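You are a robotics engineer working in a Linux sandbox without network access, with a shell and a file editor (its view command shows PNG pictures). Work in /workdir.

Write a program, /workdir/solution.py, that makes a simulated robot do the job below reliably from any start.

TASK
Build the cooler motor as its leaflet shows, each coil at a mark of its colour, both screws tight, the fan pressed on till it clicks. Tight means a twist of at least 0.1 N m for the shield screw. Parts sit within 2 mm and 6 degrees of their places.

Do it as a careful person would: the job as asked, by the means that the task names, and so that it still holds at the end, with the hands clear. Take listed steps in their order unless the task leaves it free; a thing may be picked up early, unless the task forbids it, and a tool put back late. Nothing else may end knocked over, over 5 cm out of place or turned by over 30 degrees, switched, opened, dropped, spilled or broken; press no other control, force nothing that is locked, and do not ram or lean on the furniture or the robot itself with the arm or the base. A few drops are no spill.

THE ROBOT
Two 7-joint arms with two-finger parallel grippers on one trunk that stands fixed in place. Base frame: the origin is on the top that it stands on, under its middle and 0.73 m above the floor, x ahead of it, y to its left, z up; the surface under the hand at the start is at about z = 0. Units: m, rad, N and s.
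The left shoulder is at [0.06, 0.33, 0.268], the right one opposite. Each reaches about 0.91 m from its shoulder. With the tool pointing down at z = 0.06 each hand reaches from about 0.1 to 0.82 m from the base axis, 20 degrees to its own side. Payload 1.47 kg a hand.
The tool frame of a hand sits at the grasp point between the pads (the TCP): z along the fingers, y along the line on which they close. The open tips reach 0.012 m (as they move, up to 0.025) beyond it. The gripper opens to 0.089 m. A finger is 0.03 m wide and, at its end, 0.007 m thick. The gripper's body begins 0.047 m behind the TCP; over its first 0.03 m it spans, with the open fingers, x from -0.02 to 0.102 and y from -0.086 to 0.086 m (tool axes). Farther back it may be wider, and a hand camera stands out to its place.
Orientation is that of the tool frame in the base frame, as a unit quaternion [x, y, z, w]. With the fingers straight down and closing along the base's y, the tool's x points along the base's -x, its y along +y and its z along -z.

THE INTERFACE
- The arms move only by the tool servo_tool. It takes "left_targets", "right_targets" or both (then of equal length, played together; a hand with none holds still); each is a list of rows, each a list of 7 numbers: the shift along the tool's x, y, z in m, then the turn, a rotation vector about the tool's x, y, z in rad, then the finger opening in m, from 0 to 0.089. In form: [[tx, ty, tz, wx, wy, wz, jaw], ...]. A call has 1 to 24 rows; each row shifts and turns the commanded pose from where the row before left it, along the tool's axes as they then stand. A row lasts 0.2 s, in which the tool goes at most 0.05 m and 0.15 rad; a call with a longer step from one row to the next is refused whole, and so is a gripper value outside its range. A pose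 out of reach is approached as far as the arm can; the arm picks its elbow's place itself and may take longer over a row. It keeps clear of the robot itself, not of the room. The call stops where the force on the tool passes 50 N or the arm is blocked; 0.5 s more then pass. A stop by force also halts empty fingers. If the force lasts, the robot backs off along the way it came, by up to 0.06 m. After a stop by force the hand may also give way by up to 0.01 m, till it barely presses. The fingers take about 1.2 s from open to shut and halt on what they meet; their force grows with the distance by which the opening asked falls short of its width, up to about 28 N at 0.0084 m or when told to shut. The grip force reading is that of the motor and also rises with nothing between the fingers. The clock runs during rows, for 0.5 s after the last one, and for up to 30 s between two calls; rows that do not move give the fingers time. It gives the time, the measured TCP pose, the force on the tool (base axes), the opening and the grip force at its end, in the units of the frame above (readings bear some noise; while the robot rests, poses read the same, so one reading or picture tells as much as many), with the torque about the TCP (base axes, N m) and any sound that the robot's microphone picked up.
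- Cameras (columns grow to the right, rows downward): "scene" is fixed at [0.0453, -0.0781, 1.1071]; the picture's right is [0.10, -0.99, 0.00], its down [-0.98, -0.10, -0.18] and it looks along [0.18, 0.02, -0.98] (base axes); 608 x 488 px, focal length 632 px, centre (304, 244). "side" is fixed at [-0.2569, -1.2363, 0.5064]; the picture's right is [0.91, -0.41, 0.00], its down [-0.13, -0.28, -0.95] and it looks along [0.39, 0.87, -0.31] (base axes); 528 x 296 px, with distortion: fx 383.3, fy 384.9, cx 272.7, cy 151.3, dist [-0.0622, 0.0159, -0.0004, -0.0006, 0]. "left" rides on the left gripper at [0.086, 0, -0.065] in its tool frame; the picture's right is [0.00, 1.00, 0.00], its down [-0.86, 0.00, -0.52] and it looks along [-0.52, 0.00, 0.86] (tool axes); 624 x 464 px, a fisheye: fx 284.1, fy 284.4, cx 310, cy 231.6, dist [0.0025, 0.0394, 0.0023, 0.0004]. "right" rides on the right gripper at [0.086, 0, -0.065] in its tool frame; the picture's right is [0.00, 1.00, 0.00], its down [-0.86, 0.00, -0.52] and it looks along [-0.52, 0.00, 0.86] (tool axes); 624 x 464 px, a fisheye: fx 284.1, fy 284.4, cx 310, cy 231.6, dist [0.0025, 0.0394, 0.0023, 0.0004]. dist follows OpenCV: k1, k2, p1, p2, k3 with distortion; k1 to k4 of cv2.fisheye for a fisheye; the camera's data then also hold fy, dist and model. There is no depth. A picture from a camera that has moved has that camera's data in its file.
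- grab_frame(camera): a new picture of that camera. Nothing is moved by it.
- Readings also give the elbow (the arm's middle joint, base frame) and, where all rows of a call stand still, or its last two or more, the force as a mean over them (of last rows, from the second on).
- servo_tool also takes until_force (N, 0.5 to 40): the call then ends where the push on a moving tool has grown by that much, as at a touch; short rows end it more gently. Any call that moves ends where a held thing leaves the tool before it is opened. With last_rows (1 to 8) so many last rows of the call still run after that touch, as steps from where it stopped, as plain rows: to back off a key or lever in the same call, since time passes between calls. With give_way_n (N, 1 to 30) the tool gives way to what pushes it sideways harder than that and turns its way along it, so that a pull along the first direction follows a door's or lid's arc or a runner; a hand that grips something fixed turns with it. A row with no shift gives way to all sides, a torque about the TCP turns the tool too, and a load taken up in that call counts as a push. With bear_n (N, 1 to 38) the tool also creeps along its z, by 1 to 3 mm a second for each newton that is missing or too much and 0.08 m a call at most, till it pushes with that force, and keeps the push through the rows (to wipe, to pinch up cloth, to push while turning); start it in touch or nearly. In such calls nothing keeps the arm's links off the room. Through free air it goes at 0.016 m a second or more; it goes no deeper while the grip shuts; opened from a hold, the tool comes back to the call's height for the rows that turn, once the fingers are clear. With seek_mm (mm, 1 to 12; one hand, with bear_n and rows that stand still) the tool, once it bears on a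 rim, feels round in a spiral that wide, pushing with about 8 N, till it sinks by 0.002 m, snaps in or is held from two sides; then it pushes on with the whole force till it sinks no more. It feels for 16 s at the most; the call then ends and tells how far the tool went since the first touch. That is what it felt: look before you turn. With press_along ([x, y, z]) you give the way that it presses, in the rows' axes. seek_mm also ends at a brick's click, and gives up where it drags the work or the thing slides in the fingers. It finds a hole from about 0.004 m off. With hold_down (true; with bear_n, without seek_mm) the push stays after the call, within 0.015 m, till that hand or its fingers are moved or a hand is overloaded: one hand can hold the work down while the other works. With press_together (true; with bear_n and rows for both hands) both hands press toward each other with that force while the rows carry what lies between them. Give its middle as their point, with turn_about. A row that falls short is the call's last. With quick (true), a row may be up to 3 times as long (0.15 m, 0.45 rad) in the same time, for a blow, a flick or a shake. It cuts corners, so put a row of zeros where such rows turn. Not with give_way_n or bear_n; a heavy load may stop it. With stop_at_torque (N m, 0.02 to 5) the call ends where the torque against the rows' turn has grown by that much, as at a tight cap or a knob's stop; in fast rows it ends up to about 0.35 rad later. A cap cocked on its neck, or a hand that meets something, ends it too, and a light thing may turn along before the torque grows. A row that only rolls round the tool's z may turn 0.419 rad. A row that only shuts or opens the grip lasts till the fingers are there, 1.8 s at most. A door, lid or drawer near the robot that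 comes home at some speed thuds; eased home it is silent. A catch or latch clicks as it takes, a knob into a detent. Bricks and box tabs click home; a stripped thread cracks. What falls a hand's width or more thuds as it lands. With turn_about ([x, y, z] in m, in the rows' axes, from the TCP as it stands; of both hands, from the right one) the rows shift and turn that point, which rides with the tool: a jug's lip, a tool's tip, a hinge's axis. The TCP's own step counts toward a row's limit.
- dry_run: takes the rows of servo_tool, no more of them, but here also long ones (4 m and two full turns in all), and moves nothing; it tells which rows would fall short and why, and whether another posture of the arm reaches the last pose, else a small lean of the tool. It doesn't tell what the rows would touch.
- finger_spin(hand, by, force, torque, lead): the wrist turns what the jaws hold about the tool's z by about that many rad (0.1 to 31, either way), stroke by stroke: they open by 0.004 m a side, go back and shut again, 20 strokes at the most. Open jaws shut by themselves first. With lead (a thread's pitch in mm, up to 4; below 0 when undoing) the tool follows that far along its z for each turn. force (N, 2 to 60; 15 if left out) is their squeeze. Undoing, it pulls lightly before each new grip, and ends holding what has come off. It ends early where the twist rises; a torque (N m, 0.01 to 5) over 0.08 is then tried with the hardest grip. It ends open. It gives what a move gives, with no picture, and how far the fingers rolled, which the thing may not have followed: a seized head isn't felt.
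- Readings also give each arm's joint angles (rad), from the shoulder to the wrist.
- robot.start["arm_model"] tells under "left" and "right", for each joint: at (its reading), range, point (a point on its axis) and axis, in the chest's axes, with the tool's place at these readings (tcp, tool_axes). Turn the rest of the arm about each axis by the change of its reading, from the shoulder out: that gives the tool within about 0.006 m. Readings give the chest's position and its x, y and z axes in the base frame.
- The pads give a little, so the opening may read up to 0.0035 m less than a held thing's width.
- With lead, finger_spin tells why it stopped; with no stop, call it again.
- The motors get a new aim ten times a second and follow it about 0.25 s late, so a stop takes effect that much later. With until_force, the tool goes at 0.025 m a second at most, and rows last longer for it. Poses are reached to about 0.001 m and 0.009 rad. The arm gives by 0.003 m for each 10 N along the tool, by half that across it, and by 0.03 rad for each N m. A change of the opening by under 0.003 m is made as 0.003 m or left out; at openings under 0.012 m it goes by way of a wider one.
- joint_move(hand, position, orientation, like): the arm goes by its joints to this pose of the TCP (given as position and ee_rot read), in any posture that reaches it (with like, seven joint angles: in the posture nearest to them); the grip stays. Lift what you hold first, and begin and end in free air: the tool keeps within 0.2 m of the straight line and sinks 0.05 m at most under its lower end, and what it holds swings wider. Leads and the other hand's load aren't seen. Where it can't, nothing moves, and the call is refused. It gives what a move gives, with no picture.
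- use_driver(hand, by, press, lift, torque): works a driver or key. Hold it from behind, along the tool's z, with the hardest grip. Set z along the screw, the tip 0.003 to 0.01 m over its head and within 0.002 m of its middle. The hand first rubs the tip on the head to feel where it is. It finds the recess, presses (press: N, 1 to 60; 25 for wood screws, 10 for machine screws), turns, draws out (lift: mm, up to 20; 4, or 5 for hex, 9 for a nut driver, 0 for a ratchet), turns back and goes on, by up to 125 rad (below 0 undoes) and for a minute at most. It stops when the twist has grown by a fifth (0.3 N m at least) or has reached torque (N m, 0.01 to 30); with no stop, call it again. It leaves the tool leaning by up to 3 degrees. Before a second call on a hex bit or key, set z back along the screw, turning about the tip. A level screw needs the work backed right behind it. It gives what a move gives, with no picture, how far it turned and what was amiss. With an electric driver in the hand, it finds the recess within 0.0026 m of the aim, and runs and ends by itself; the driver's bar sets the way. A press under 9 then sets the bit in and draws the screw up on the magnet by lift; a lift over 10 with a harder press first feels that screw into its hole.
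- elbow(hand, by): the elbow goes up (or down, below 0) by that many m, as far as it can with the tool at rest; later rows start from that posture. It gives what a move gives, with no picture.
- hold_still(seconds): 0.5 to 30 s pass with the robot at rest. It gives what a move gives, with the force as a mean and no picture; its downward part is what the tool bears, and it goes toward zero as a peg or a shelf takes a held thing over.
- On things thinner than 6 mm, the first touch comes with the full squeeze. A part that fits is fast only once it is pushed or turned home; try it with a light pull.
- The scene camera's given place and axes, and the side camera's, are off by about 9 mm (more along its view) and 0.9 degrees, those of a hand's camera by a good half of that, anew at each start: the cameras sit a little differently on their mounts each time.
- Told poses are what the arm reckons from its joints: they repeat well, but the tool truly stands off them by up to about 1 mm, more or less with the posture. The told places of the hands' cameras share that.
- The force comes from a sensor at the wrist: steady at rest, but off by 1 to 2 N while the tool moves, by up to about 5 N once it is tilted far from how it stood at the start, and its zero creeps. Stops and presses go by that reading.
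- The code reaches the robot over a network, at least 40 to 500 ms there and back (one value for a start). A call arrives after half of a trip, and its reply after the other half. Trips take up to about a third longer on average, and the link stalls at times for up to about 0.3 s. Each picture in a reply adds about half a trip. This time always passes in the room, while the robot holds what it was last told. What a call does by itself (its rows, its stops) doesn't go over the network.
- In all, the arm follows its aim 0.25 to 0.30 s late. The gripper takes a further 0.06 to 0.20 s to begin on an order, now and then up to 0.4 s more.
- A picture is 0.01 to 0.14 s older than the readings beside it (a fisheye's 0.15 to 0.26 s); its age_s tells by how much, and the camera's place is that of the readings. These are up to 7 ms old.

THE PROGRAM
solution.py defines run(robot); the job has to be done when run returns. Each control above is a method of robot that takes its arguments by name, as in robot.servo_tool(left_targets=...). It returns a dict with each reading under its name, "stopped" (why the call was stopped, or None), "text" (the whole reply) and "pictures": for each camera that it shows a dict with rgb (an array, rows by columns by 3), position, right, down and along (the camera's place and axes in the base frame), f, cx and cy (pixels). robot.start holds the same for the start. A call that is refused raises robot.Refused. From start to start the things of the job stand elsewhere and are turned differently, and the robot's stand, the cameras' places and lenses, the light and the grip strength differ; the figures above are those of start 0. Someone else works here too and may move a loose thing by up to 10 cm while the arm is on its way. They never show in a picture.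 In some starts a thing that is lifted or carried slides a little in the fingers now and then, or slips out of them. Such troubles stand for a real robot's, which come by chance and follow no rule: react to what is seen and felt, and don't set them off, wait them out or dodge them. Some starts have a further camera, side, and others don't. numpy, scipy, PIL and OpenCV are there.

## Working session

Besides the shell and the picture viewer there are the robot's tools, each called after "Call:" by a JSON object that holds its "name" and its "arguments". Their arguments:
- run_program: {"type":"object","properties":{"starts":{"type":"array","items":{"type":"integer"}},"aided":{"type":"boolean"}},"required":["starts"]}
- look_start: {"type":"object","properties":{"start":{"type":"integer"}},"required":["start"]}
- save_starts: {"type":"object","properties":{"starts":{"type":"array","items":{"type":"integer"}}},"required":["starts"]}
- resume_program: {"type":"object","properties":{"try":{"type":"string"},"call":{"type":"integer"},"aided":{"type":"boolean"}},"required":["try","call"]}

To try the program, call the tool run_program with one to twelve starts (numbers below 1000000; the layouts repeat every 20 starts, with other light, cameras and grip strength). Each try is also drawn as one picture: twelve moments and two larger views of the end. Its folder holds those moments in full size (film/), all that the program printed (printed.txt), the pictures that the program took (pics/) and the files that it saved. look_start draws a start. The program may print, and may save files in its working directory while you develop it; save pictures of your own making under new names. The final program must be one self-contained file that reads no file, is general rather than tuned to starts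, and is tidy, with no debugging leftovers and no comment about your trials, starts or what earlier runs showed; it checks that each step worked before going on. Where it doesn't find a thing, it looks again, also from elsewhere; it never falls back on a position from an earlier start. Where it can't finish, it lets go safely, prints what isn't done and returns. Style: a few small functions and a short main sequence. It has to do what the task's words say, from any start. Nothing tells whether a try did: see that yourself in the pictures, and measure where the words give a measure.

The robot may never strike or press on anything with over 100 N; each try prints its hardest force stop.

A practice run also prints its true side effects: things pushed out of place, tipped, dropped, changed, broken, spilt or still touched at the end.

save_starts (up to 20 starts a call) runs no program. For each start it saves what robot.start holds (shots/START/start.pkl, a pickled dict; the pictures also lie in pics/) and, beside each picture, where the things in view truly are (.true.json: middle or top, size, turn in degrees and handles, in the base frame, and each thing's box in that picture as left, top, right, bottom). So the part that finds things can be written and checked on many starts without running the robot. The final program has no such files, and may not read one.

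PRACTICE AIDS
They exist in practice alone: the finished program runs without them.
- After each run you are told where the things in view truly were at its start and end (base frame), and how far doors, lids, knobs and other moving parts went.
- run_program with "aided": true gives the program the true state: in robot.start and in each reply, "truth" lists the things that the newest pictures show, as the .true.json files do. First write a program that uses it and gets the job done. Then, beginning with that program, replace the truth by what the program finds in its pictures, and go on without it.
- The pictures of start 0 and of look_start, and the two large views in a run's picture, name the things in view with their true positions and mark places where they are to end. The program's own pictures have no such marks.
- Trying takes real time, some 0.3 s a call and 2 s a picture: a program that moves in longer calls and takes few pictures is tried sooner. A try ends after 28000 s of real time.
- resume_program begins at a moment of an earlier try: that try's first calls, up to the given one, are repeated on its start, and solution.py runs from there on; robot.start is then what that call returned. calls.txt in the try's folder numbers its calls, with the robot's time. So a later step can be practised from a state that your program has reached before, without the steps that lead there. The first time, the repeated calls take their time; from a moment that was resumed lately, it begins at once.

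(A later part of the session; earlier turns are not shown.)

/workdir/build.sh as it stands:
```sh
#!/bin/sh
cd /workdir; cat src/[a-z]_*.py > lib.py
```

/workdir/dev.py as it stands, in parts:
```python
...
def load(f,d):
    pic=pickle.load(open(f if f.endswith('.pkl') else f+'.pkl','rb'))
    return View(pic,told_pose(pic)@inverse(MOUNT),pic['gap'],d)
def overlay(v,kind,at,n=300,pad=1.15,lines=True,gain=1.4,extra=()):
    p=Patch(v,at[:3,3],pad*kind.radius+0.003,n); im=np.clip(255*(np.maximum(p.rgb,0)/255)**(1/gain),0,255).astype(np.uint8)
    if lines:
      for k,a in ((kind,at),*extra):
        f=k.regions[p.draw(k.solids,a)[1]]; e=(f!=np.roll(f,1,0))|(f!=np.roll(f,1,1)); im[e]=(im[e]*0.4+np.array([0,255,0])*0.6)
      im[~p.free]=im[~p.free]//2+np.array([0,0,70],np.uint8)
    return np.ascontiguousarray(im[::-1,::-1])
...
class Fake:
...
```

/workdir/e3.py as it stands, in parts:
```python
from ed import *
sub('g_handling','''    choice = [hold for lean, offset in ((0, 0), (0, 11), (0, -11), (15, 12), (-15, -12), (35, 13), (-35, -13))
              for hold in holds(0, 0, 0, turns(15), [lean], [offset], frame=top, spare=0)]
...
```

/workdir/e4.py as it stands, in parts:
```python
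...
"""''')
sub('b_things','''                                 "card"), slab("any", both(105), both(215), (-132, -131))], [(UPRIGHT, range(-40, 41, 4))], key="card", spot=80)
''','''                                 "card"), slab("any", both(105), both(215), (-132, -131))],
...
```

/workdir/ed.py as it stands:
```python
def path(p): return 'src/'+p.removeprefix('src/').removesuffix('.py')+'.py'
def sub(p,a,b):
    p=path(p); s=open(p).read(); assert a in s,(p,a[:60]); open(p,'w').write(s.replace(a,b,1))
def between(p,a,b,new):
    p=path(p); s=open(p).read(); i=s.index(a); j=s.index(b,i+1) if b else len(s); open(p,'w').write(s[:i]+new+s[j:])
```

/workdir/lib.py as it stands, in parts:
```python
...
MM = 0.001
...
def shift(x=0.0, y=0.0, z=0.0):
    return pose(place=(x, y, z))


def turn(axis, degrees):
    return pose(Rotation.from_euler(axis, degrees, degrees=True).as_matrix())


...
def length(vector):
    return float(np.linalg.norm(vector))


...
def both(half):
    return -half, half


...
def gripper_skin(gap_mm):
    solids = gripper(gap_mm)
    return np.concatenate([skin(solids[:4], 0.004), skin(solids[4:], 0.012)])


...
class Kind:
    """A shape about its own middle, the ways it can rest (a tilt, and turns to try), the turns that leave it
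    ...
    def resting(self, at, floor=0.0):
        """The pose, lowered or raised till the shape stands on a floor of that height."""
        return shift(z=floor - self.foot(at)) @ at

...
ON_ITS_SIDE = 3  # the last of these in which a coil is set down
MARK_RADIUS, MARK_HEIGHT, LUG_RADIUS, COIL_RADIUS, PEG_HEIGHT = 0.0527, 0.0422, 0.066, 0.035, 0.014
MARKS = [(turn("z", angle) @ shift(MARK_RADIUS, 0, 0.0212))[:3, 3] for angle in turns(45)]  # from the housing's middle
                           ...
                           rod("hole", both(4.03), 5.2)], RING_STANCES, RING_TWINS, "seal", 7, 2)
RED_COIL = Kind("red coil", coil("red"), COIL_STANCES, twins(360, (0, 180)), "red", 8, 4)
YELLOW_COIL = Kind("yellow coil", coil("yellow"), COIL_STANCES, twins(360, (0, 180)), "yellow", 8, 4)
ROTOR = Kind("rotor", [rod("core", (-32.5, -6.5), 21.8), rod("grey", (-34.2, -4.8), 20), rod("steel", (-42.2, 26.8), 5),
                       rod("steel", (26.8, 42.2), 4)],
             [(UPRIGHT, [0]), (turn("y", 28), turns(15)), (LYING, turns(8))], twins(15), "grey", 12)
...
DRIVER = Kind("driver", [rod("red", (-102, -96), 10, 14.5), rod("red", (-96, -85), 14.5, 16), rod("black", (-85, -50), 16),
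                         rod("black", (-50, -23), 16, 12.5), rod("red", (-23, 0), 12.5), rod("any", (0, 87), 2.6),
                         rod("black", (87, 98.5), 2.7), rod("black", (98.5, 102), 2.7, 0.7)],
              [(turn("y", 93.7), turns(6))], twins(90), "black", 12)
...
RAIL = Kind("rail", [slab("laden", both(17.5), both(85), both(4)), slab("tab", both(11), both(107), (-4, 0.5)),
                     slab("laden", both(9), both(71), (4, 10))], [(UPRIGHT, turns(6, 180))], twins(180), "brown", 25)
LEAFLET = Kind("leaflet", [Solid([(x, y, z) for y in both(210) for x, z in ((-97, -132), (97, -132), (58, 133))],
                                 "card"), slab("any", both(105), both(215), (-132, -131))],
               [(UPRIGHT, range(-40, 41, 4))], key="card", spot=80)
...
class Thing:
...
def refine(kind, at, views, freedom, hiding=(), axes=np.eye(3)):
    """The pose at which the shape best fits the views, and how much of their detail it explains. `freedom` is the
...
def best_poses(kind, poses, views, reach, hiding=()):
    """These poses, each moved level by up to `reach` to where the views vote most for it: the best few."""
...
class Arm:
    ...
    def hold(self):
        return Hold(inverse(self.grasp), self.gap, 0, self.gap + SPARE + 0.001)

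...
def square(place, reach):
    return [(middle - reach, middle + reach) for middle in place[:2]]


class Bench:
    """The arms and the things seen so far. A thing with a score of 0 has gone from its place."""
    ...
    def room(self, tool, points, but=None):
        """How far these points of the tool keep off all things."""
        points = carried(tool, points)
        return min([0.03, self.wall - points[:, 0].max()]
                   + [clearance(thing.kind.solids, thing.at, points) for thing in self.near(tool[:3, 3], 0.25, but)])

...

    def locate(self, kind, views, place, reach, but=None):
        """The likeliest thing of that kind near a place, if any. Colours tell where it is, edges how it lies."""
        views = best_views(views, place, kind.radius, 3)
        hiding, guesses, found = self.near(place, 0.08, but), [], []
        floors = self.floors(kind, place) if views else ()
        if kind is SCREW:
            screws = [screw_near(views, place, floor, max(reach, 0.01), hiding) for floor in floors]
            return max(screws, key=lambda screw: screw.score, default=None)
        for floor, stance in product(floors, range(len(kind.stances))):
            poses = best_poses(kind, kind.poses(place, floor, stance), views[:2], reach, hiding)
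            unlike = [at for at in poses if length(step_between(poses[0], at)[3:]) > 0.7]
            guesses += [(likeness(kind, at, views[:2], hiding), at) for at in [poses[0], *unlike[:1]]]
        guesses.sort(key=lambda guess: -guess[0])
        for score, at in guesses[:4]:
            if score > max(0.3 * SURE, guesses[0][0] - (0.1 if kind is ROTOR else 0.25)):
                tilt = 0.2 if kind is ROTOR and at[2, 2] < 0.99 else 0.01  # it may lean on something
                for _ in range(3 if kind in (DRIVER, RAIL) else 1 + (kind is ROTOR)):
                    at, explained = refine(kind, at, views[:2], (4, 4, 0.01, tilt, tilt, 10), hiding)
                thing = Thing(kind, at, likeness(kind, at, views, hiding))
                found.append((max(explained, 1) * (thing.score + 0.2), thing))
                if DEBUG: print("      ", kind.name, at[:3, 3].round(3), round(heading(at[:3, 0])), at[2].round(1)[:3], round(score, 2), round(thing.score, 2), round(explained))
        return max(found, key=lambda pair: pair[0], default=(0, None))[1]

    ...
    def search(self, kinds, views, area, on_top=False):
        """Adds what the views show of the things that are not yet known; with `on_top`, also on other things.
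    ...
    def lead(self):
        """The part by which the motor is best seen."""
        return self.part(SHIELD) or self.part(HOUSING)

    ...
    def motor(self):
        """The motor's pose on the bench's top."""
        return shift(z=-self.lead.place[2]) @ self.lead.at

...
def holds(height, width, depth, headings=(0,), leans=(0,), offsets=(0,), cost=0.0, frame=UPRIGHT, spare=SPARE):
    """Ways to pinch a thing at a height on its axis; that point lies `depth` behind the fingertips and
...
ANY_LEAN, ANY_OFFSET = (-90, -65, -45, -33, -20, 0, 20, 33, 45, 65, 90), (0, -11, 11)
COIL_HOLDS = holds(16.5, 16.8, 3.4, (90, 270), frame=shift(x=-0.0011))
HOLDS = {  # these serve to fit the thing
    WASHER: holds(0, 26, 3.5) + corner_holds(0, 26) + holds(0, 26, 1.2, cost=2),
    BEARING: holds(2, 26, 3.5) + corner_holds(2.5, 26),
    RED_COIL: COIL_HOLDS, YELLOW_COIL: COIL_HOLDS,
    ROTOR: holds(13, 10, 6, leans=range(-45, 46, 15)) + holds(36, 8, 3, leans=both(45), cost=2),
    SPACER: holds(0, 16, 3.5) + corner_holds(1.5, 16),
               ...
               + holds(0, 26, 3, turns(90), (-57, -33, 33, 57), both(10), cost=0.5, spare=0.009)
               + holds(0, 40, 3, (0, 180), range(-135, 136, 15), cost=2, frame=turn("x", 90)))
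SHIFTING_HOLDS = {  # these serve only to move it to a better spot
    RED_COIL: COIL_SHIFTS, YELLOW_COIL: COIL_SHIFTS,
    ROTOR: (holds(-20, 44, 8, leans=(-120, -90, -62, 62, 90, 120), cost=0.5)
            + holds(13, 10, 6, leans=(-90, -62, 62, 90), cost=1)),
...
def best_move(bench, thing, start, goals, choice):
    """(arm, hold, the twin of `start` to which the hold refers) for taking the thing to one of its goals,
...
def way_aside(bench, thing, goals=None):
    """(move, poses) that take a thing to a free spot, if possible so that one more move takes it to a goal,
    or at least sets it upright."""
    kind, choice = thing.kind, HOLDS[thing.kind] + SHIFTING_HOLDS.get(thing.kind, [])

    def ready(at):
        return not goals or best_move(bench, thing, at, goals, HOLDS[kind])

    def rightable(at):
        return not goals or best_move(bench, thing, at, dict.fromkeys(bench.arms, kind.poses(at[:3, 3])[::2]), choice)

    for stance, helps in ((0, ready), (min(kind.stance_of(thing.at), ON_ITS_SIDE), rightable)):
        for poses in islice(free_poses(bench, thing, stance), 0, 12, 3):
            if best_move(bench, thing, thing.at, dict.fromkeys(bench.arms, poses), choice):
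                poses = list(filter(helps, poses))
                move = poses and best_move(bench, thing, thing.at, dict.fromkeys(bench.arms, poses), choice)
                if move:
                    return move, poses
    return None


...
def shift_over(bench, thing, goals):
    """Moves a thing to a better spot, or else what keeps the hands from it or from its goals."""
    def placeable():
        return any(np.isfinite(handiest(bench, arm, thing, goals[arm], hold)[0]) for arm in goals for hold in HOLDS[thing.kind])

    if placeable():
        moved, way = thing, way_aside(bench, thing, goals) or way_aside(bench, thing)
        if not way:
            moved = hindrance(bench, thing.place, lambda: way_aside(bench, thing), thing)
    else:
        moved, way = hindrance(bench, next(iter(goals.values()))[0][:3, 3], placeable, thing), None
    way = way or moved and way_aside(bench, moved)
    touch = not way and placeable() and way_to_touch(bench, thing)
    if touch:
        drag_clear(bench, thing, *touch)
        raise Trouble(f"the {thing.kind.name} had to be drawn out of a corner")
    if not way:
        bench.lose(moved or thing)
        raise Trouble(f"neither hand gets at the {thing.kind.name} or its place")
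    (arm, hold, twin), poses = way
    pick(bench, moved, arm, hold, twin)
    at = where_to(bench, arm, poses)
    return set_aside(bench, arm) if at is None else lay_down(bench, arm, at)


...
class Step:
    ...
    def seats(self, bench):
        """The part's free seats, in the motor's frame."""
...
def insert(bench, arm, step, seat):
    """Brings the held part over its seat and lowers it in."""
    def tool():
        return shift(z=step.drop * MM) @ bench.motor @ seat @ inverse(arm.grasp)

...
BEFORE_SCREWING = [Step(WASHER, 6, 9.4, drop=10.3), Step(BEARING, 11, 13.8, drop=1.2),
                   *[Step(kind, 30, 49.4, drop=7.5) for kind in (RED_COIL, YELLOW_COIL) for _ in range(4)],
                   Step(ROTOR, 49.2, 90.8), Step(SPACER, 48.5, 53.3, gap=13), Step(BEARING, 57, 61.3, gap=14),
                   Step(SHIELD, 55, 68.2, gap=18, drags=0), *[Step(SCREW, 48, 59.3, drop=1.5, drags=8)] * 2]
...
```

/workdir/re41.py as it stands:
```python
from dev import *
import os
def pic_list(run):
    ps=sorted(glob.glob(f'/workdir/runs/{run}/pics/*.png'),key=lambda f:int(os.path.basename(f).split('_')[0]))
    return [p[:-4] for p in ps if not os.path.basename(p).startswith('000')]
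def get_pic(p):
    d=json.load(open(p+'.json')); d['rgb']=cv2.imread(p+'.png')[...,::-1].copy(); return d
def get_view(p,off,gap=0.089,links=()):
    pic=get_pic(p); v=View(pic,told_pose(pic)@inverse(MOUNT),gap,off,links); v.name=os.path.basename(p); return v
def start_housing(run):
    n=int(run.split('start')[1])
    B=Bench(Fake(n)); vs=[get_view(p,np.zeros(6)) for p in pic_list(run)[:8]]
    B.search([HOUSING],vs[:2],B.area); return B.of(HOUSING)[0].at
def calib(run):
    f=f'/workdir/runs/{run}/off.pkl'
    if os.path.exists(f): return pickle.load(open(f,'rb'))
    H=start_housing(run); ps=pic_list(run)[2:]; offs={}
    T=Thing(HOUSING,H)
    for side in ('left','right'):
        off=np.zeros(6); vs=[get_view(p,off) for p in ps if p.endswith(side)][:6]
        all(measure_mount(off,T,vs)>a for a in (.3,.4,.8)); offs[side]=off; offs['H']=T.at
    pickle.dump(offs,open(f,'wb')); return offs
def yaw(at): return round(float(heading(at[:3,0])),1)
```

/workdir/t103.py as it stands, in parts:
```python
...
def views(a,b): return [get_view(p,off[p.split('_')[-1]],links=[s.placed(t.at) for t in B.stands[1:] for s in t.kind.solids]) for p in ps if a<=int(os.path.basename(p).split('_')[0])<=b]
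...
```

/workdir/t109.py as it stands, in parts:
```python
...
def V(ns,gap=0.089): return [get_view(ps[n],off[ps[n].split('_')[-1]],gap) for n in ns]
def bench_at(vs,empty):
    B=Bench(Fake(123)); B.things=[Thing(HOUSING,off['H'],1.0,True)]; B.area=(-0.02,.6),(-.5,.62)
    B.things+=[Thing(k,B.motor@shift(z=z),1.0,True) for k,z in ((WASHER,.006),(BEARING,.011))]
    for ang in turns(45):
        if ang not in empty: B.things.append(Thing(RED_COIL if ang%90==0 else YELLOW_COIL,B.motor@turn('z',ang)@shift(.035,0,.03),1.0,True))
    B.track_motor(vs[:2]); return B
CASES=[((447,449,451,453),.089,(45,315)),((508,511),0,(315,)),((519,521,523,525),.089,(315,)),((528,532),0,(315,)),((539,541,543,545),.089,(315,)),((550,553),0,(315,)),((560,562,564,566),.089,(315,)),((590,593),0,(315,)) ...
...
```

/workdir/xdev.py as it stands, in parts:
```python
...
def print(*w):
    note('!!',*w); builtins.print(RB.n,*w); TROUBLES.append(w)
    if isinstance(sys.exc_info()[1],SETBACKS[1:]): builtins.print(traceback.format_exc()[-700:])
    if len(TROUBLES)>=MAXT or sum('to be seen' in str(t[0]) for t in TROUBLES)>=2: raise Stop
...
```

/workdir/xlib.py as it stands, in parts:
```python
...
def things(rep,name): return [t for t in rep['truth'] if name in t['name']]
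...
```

View /workdir/v/a.jpg

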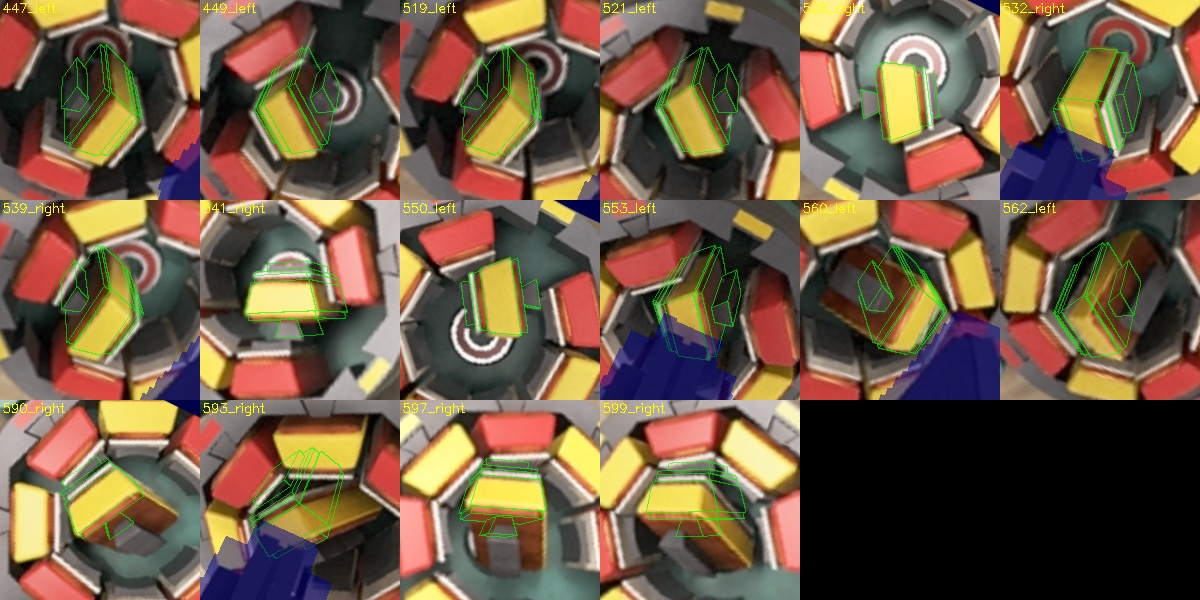

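```bash
cd /workdir && cat > e_12.py <<'E'
from ed import *
between('e_bench','        for floor, stance in product(floors, range(len(kind.stances))):','            unlike = ','''        choices = [kind.poses(place, floor, stance) for floor in floors for stance in range(len(kind.stances))]
        propped = bool(views) and kind in self.marks and self.in_motor(place)
        if propped:
            choices += [[kind.resting(at @ lean, RIB_HEIGHT) for at in kind.poses(place)] for lean in COIL_LEANS]
        for choice in choices:
            poses = best_poses(kind, choice, views[:2], reach, hiding)
''')
between('e_bench','                tilt = 0.2 if kind is ROTOR','                thing = Thing(kind, at, likeness','''                tilt = 6 if propped else 0.2 if kind is ROTOR and at[2, 2] < 0.99 else 0.01  # it may lean on something
                for _ in range(3 if kind in (DRIVER, RAIL) else 1 + (kind is ROTOR or propped)):
                    at, explained = refine(kind, at, views[:2], (4, 4, 2 if propped else 0.01, tilt, tilt, 10), hiding)
''')
sub('e_bench','    def locate(','''    def in_motor(self, place):
        return length((place - self.lead.place)[:2]) < 0.045

    def locate(''')
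sub('b_things','RED_COIL = Kind(','''COIL_LEANS = [turn("y", angle) for angle in (-45, -22, 22, 45)] + [turn("x", angle) for angle in (-50, -25, 25, 50)]
RED_COIL = Kind(''')
sub('b_things','MARK_RADIUS, MARK_HEIGHT, LUG_RADIUS, COIL_RADIUS, PEG_HEIGHT = 0.0527, 0.0422, 0.066, 0.035, 0.014','MARK_RADIUS, MARK_HEIGHT, LUG_RADIUS, COIL_RADIUS, PEG_HEIGHT, RIB_HEIGHT = 0.0527, 0.0422, 0.066, 0.035, 0.014, 0.01')
sub('g_handling','''frame=turn("x", 90)))
''','''frame=turn("x", 90))
               + holds(17, 16.8, 2.5, (90, 270), STEEP_LEAN, both(11), cost=3, frame=shift(x=-0.0011), spare=0.006)
               + holds(17, 25.8, 2.5, (0, 180), STEEP_LEAN, both(11), cost=3.5, frame=shift(x=0.003), spare=0.006))
''')
sub('g_handling','COIL_HOLDS = holds(','STEEP_LEAN = (0, *both(20), *both(40), *both(60), *both(80))\nCOIL_HOLDS = holds(')
sub('g_handling','touch = not way and placeable() and way_to_touch','touch = not way and placeable() and not bench.in_motor(thing.place) and way_to_touch')
E
python e_12.py && ./build.sh && sed -i 's/B.area=(-0.02,.6),(-.5,.62)/B.area=(-0.02,.6),(-.5,.62); B.marks={RED_COIL:[0,90,180,270],YELLOW_COIL:[45,135,225,315]}/' t109.py && cat > t110.py <<'E'
from t109 import *
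lib.note=lambda *a:None
ims=[]; out=[]
for ns,gap,empty in CASES:
    if ns[0] in (508,539,550): continue
    vs=V(ns,gap); B=bench_at(vs,empty); c=B.lead.place; n=len(B.things); t=time.time()
    B.search([YELLOW_COIL],vs,square(c,.1),on_top=True)
    for f in B.things[n:]:
        print(ns,'found',((f.place-c*(1,1,0))*1e3).round(1),f.at[2,:3].round(2),yaw(f.at),round(f.score,2),round(time.time()-t),flush=True)
        if B.in_motor(f.place): ims+=[txt(overlay(v,YELLOW_COIL,f.at,200,pad=1.4),v.name) for v in vs[:2]]; out.append([(t.kind.name,t.at,t.score,t.fitted) for t in B.things[:n]+[f]])
pickle.dump(out,open('fallen.pkl','wb'))
while len(ims)%6: ims.append(ims[0]*0)
cv2.imwrite('v/a.jpg',np.vstack([np.hstack(ims[i:i+6]) for i in range(0,len(ims),6)])[...,::-1])
E
time python t110.py | cut -c1-200; cat o1.txt | tail -n +16| cut -c1-170
```

```text
(447, 449, 451, 453) found [10.2  5.6 33.6] [ 0.02 -0.02  1.  ] -100.2 0.53 20
(519, 521, 523, 525) found [10.3 -9.1 33.8] [-0.07 -0.09  0.99] -102.0 0.54 7
(528, 532) found [ 11.2 -10.   29.8] [0. 0. 1.] -100.1 0.56 8
(560, 562, 564, 566) found [-0.   4.2 34.3] [0.45 0.27 0.85] -107.2 0.49 9
(590, 593) found [-0.2  3.1 33.8] [0.47 0.29 0.83] -109.3 0.46 9
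(597, 599, 601, 603) found [-0.8  3.9 33.8] [0.46 0.25 0.85] -107.7 0.6 10
124
    calibrated [-0.0017  0.0027  0.0128 -0.0002  0.0142 -0.0013  0.0052  0.0047 -0.0006] 0.24 [0.23 0.17 0.26 0.26 0.19 0.57]
    calibrated [-0.001  -0.0016  0.0078  0.0069 -0.0021  0.0155  0.0009  0.0007 -0.0144] 0.2 [0.37 0.12 0.13 2.03 0.23 0.21]
125
    calibrated [-0.0019 -0.0002 -0.0001 -0.0003  0.0022 -0.0008 -0.0013 -0.0012  0.0022] 0.16 [0.21 0.17 0.28 0.11 0.23 0.19]
    calibrated [ 0.0011 -0.0006  0.0043 -0.0058  0.003   0.0005  0.     -0.0002 -0.0071] 0.24 [0.26 0.18 0.23 0.24 0.5  0.39]
126
real	1m46.344s
user	1m51.863s
sys	0m1.746s
```

View /workdir/v/a.jpg

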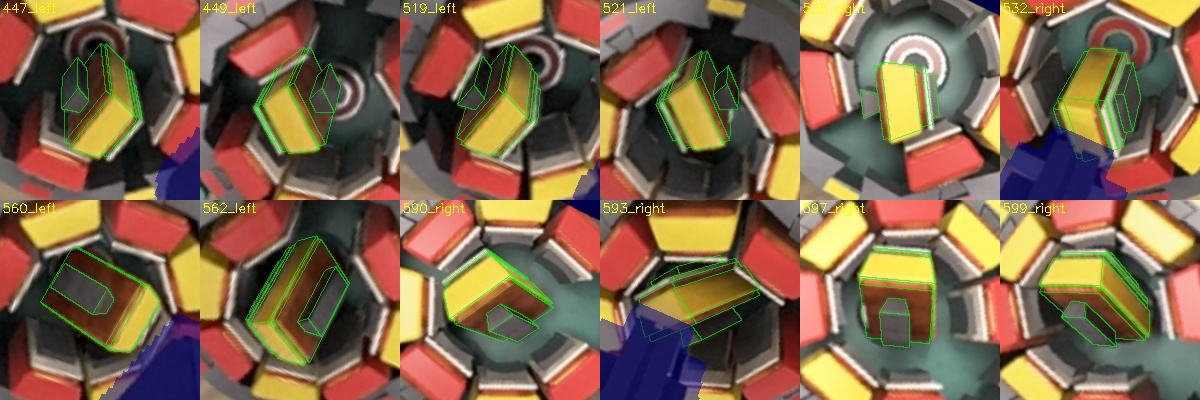

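```bash
cd /workdir && cat > e_13.py <<'E'
from ed import *
between('g_handling','''frame=turn("x", 90))
               + holds(17''','SHIFTING_HOLDS = {','''frame=turn("x", 90)))
COIL_TOP_HOLDS = [hold for x, width, headings, axis in ((-1.1, 16.8, (90, 270), "y"), (3, 25.8, (0, 180), "x"))
                  for roll in (0, -14, 14) for hold in holds(  # these get at a coil that has fallen in among the others
                      0, width, 2.5, headings, range(-80, 81, 20), both(11), 3 + abs(roll) / 14,
                      shift(x * MM, 0, 0.017) @ turn(axis, roll), 0.006)]
''')
sub('g_handling','STEEP_LEAN = (0, *both(20), *both(40), *both(60), *both(80))\n','')
sub('g_handling','''SHIFTING_HOLDS.get(thing.kind, [])
''','''SHIFTING_HOLDS.get(thing.kind, [])
    choice += COIL_TOP_HOLDS if kind in bench.marks and bench.in_motor(thing.place) else []
''')
E
python e_13.py && ./build.sh && cat > t111.py <<'E'
from t109 import *
lib.note=lambda *a:None
for case in pickle.load(open('fallen.pkl','rb')):
    B=Bench(Fake(123)); B.things=[Thing(KK[k],*r) for k,*r in case]; B.marks={RED_COIL:[0,90,180,270],YELLOW_COIL:[45,135,225,315]}
    B.things.insert(0,Thing(LEAFLET,shift(.58,.06,.132),1.0)); c=B.things[-1]; st=BEFORE_SCREWING[6]
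    goals=dict.fromkeys(B.arms,[shift(z=st.drop*MM)@B.motor@s for s in st.seats(B)]); t=time.time()
    m=best_move(B,c,c.at,goals,HOLDS[c.kind]); w=m or way_aside(B,c,goals) or way_aside(B,c)
    if w and not m:
        (arm,hold,twin),poses=w; tool=twin@hold.tool
        print('aside',arm.side,round(hold.cost,1),hold.width,'tool z',tool[:3,2].round(2),'y',tool[:3,1].round(2),'room',round(B.room(tool,gripper_skin(round(hold.opening/MM)),c),4),'to',poses[0][:3,3].round(2),poses[0][2,:3].round(1),round(time.time()-t))
    else: print('direct' if m else 'NONE',round(time.time()-t))
E
time python t111.py | cut -c1-200
```

```text
aside left 4.9 0.016800000000000002 tool z [-0.36  0.05 -0.93] y [-0.18 -0.98  0.02] room 0.0007 to [ 0.36 -0.03  0.02] [0. 0. 1.] 17
aside right 4.9 0.0258 tool z [-0.14 -0.25 -0.96] y [ 0.98 -0.2  -0.09] room 0.0006 to [ 0.36 -0.03  0.02] [0. 0. 1.] 18
NONE 109
NONE 44
NONE 31
NONE 42
real	4m23.397s
user	4m19.782s
sys	0m0.382s
```

```bash
cd /workdir && cat > e_14.py <<'E'
from ed import *
between('g_handling','COIL_TOP_HOLDS = ','SHIFTING_HOLDS = {','''COIL_TOP_HOLDS = [  # these get at a coil that has fallen in among the others
    hold for x, width, headings, axis in ((-1.1, 16.8, (90, 270), "y"), (3, 25.8, (0, 180), "x"))
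    for roll, (height, depth, offset, cost) in product((0, -14, 14), ((17, 2.5, 11, 3), (18.3, 1.5, 13.5, 5)))
    for hold in holds(0, width, depth, headings, range(-80, 81, 20), both(offset), cost + abs(roll) / 14,
                      shift(x * MM, 0, height * MM) @ turn(axis, roll), 0.006)]
''')
sub('g_handling','''    choice += COIL_TOP_HOLDS if kind in bench.marks and bench.in_motor(thing.place) else []
''','''    if kind in bench.marks and bench.in_motor(thing.place):
        choice += [hold for hold in COIL_TOP_HOLDS if any(
            bench.room(thing.at @ twin @ hold.tool, gripper_skin(round(hold.opening / MM)), thing) > 0 for twin in kind.twins)]
''')
E
python e_14.py && ./build.sh && time python t111.py | cut -c1-200; cat o1.txt | tail -n +22| cut -c1-170; sed -n '/^def finger_reach/,/^class Thing/p' lib.py | head -60
```

```text
aside left 4.9 0.016800000000000002 tool z [-0.36  0.05 -0.93] y [-0.18 -0.98  0.02] room 0.0007 to [ 0.36 -0.03  0.02] [0. 0. 1.] 24
aside right 4.9 0.0258 tool z [-0.14 -0.25 -0.96] y [ 0.98 -0.2  -0.09] room 0.0006 to [ 0.36 -0.03  0.02] [0. 0. 1.] 23
aside right 7.1 0.0258 tool z [-0.06 -0.34 -0.94] y [ 0.98 -0.18  0.  ] room 0.0017 to [ 0.36 -0.03  0.02] [0. 0. 1.] 19
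NONE 25
NONE 24
NONE 27
126
    calibrated [-0.0012 -0.0017  0.0081  0.0031  0.0115 -0.0015  0.0049  0.005   0.0042] 0.37 [0.23 0.78 0.25 0.3  1.74 0.67]
    calibrated [-0.0011 -0.002   0.0085  0.0025  0.0114  0.0023 -0.     -0.0001 -0.004 ] 0.27 [0.29 0.72 0.24 0.15 0.27 0.65]
    calibrated [ 0.0123  0.0053  0.0037 -0.0103 -0.0059 -0.0072 -0.0002  0.0001  0.0066] 0.32 [0.56 0.45 0.27 0.24 0.27 0.34]
    calibrated [ 0.0123  0.0053  0.0037 -0.0102 -0.0059 -0.0071  0.      0.     -0.    ] 0.32 [0.56 0.45 0.28 0.23 0.26 0.34]
127
    calibrated [-0.0004 -0.0032 -0.0033 -0.0002 -0.0005 -0.0109 -0.004  -0.0026  0.0085] 0.19 [0.29 0.18 0.15 0.11 0.18 0.25]
    calibrated [ 0.0062 -0.0038 -0.0032  0.0044  0.0044 -0.0025 -0.0001 -0.0006 -0.0061] 0.17 [0.18 0.18 0.32 0.19 0.16 0.16]
132
    calibrated [-0.      0.002  -0.0104 -0.0108 -0.0042 -0.0007  0.0011 -0.0064 -0.0067] 0.16 [0.24 0.18 0.31 0.19 0.12 0.18]
    calibrated [-0.0003  0.0001  0.0091 -0.0021  0.01   -0.005  -0.0001  0.0001  0.0014] 0.21 [0.33 0.23 0.28 0.32 0.11 0.28]
134
    calibrated [-0.0018 -0.0006 -0.0054 -0.0046  0.0097  0.0001 -0.0031  0.0068  0.0117] 0.27 [0.34 0.39 0.34 0.46 0.25 0.24]
    calibrated [ 0.0015  0.0004 -0.0014 -0.0028  0.0081 -0.0088 -0.0005  0.0002  0.003 ] 0.34 [0.62 0.28 0.67 0.52 0.35 0.24]
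    calibrated [ 0.0015  0.0004 -0.0015 -0.0028  0.0081 -0.0089 -0.      0.      0.0002] 0.36 [0.61 0.28 0.68 0.53 0.34 0.24]
135
def finger_reach(gap):
    """How far the fingertips stand beyond the TCP at this opening."""
    return float(np.interp(gap, [0.026, 0.036, 0.05, 0.07, 0.089], [0.025, 0.0244, 0.0226, 0.0186, 0.0124]))


@lru_cache(maxsize=None)
def gripper(gap_mm):
    """The gripper in its tool frame: two tips, two fingers, two links, body, box, wrist, camera."""
    half, tip = gap_mm / 2, finger_reach(gap_mm * MM) / MM
    sides = (1, -1)
    return ([slab("tool", both(15), (s * half, s * (half + 7)), (tip - 11, tip)) for s in sides]
            + [slab("tool", both(15), (s * half, s * (half + 12.5)), (tip - 47, tip - 11)) for s in sides]
            + [Solid([(x, s * y, z) for x in both(13) for y, z in (
                (half + 2, tip - 40), (half + 22, tip - 33), (50 + 0.38 * gap_mm, -42),
                (50 + 0.38 * gap_mm, -68), (8, -68))], "tool") for s in sides]
            + [Solid([(s * x, y, z) for s in sides for y in both(52)
                      for x, z in ((22, -47), (35, -62), (35, -155))], "tool"),
               slab("tool", (-52, -30), both(18), (-112, -75)),
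               rod("tool", (-250, -155), 46),
               slab("tool", (30, 108), both(18), (-110, -47))])


@lru_cache(maxsize=None)
def gripper_skin(gap_mm):
    solids = gripper(gap_mm)
    return np.concatenate([skin(solids[:4], 0.004), skin(solids[4:], 0.012)])


# ---------------------------------------------------------------- the things of the job (sizes in mm)

@dataclass(eq=False)
class Kind:
    """A shape about its own middle, the ways it can rest (a tilt, and turns to try), the turns that leave it
    looking the same, its telltale colour and the size of the spot that has it, and how many of it there are."""
    name: str
    solids: list
    stances: list = ()
    twins: list = (np.eye(4),)
    key: str = "any"
    spot: float = 8
    count: int = 1

    def __post_init__(self):
        self.corners = np.concatenate([solid.corners for solid in self.solids])
        self.radius = np.linalg.norm(self.corners, axis=1).max()
        self.skins = [skin([solid], 0.03) if solid.radius > 0.06 else solid.corners for solid in self.solids]
        self.normals = np.concatenate([solid.normals for solid in self.solids])
        faces = [(solid.colour, side) for solid in self.solids for side in solid.sides]
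        self.colours = np.array([colour for colour, _ in faces] + ["none"])
        self.regions = np.array([faces.index(face) for face in faces] + [-1])

    def foot(self, at):
        return carried(at, self.corners)[:, 2].min()

    def resting(self, at, floor=0.0):
        """The pose, lowered or raised till the shape stands on a floor of that height."""
        return shift(z=floor - self.foot(at)) @ at

    def poses(self, place, floor=0.0, stance=0):
        tilt, angles = self.stances[stance]
real	2m22.658s
user	2m19.882s
sys	0m0.423s
```

```bash
cd /workdir; ps aux | grep python | head -5 | cut -c1-200; wc -l src/*.py; cat o1.txt | tail -15 | cut -c1-200
```

```text
agent    26809  0.0  0.0   4320  2648 ?        S    00:07   0:00 grep python
   183 src/a_geometry.py
   143 src/b_things.py
   346 src/c_vision.py
   206 src/d_arm.py
   221 src/e_bench.py
   296 src/f_moves.py
   273 src/g_handling.py
   200 src/h_fitting.py
   260 src/i_driving.py
    41 src/z_main.py
  2169 total
    calibrated [ 0.0123  0.0053  0.0037 -0.0103 -0.0059 -0.0072 -0.0002  0.0001  0.0066] 0.32 [0.56 0.45 0.27 0.24 0.27 0.34]
    calibrated [ 0.0123  0.0053  0.0037 -0.0102 -0.0059 -0.0071  0.      0.     -0.    ] 0.32 [0.56 0.45 0.28 0.23 0.26 0.34]
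127
    calibrated [-0.0004 -0.0032 -0.0033 -0.0002 -0.0005 -0.0109 -0.004  -0.0026  0.0085] 0.19 [0.29 0.18 0.15 0.11 0.18 0.25]
    calibrated [ 0.0062 -0.0038 -0.0032  0.0044  0.0044 -0.0025 -0.0001 -0.0006 -0.0061] 0.17 [0.18 0.18 0.32 0.19 0.16 0.16]
132
    calibrated [-0.      0.002  -0.0104 -0.0108 -0.0042 -0.0007  0.0011 -0.0064 -0.0067] 0.16 [0.24 0.18 0.31 0.19 0.12 0.18]
    calibrated [-0.0003  0.0001  0.0091 -0.0021  0.01   -0.005  -0.0001  0.0001  0.0014] 0.21 [0.33 0.23 0.28 0.32 0.11 0.28]
134
    calibrated [-0.0018 -0.0006 -0.0054 -0.0046  0.0097  0.0001 -0.0031  0.0068  0.0117] 0.27 [0.34 0.39 0.34 0.46 0.25 0.24]
    calibrated [ 0.0015  0.0004 -0.0014 -0.0028  0.0081 -0.0088 -0.0005  0.0002  0.003 ] 0.34 [0.62 0.28 0.67 0.52 0.35 0.24]
    calibrated [ 0.0015  0.0004 -0.0015 -0.0028  0.0081 -0.0089 -0.      0.      0.0002] 0.36 [0.61 0.28 0.68 0.53 0.34 0.24]
135
    calibrated [ 0.0023  0.0041 -0.0069 -0.008   0.0007  0.0018  0.0005  0.0015 -0.0056] 0.15 [0.14 0.25 0.21 0.14 0.12 0.19]
    calibrated [ 0.      0.0016 -0.0066  0.0094  0.0048  0.0034 -0.0014 -0.0003 -0.0032] 0.14 [0.07 0.2  0.14 0.17 0.18 0.2 ]
```

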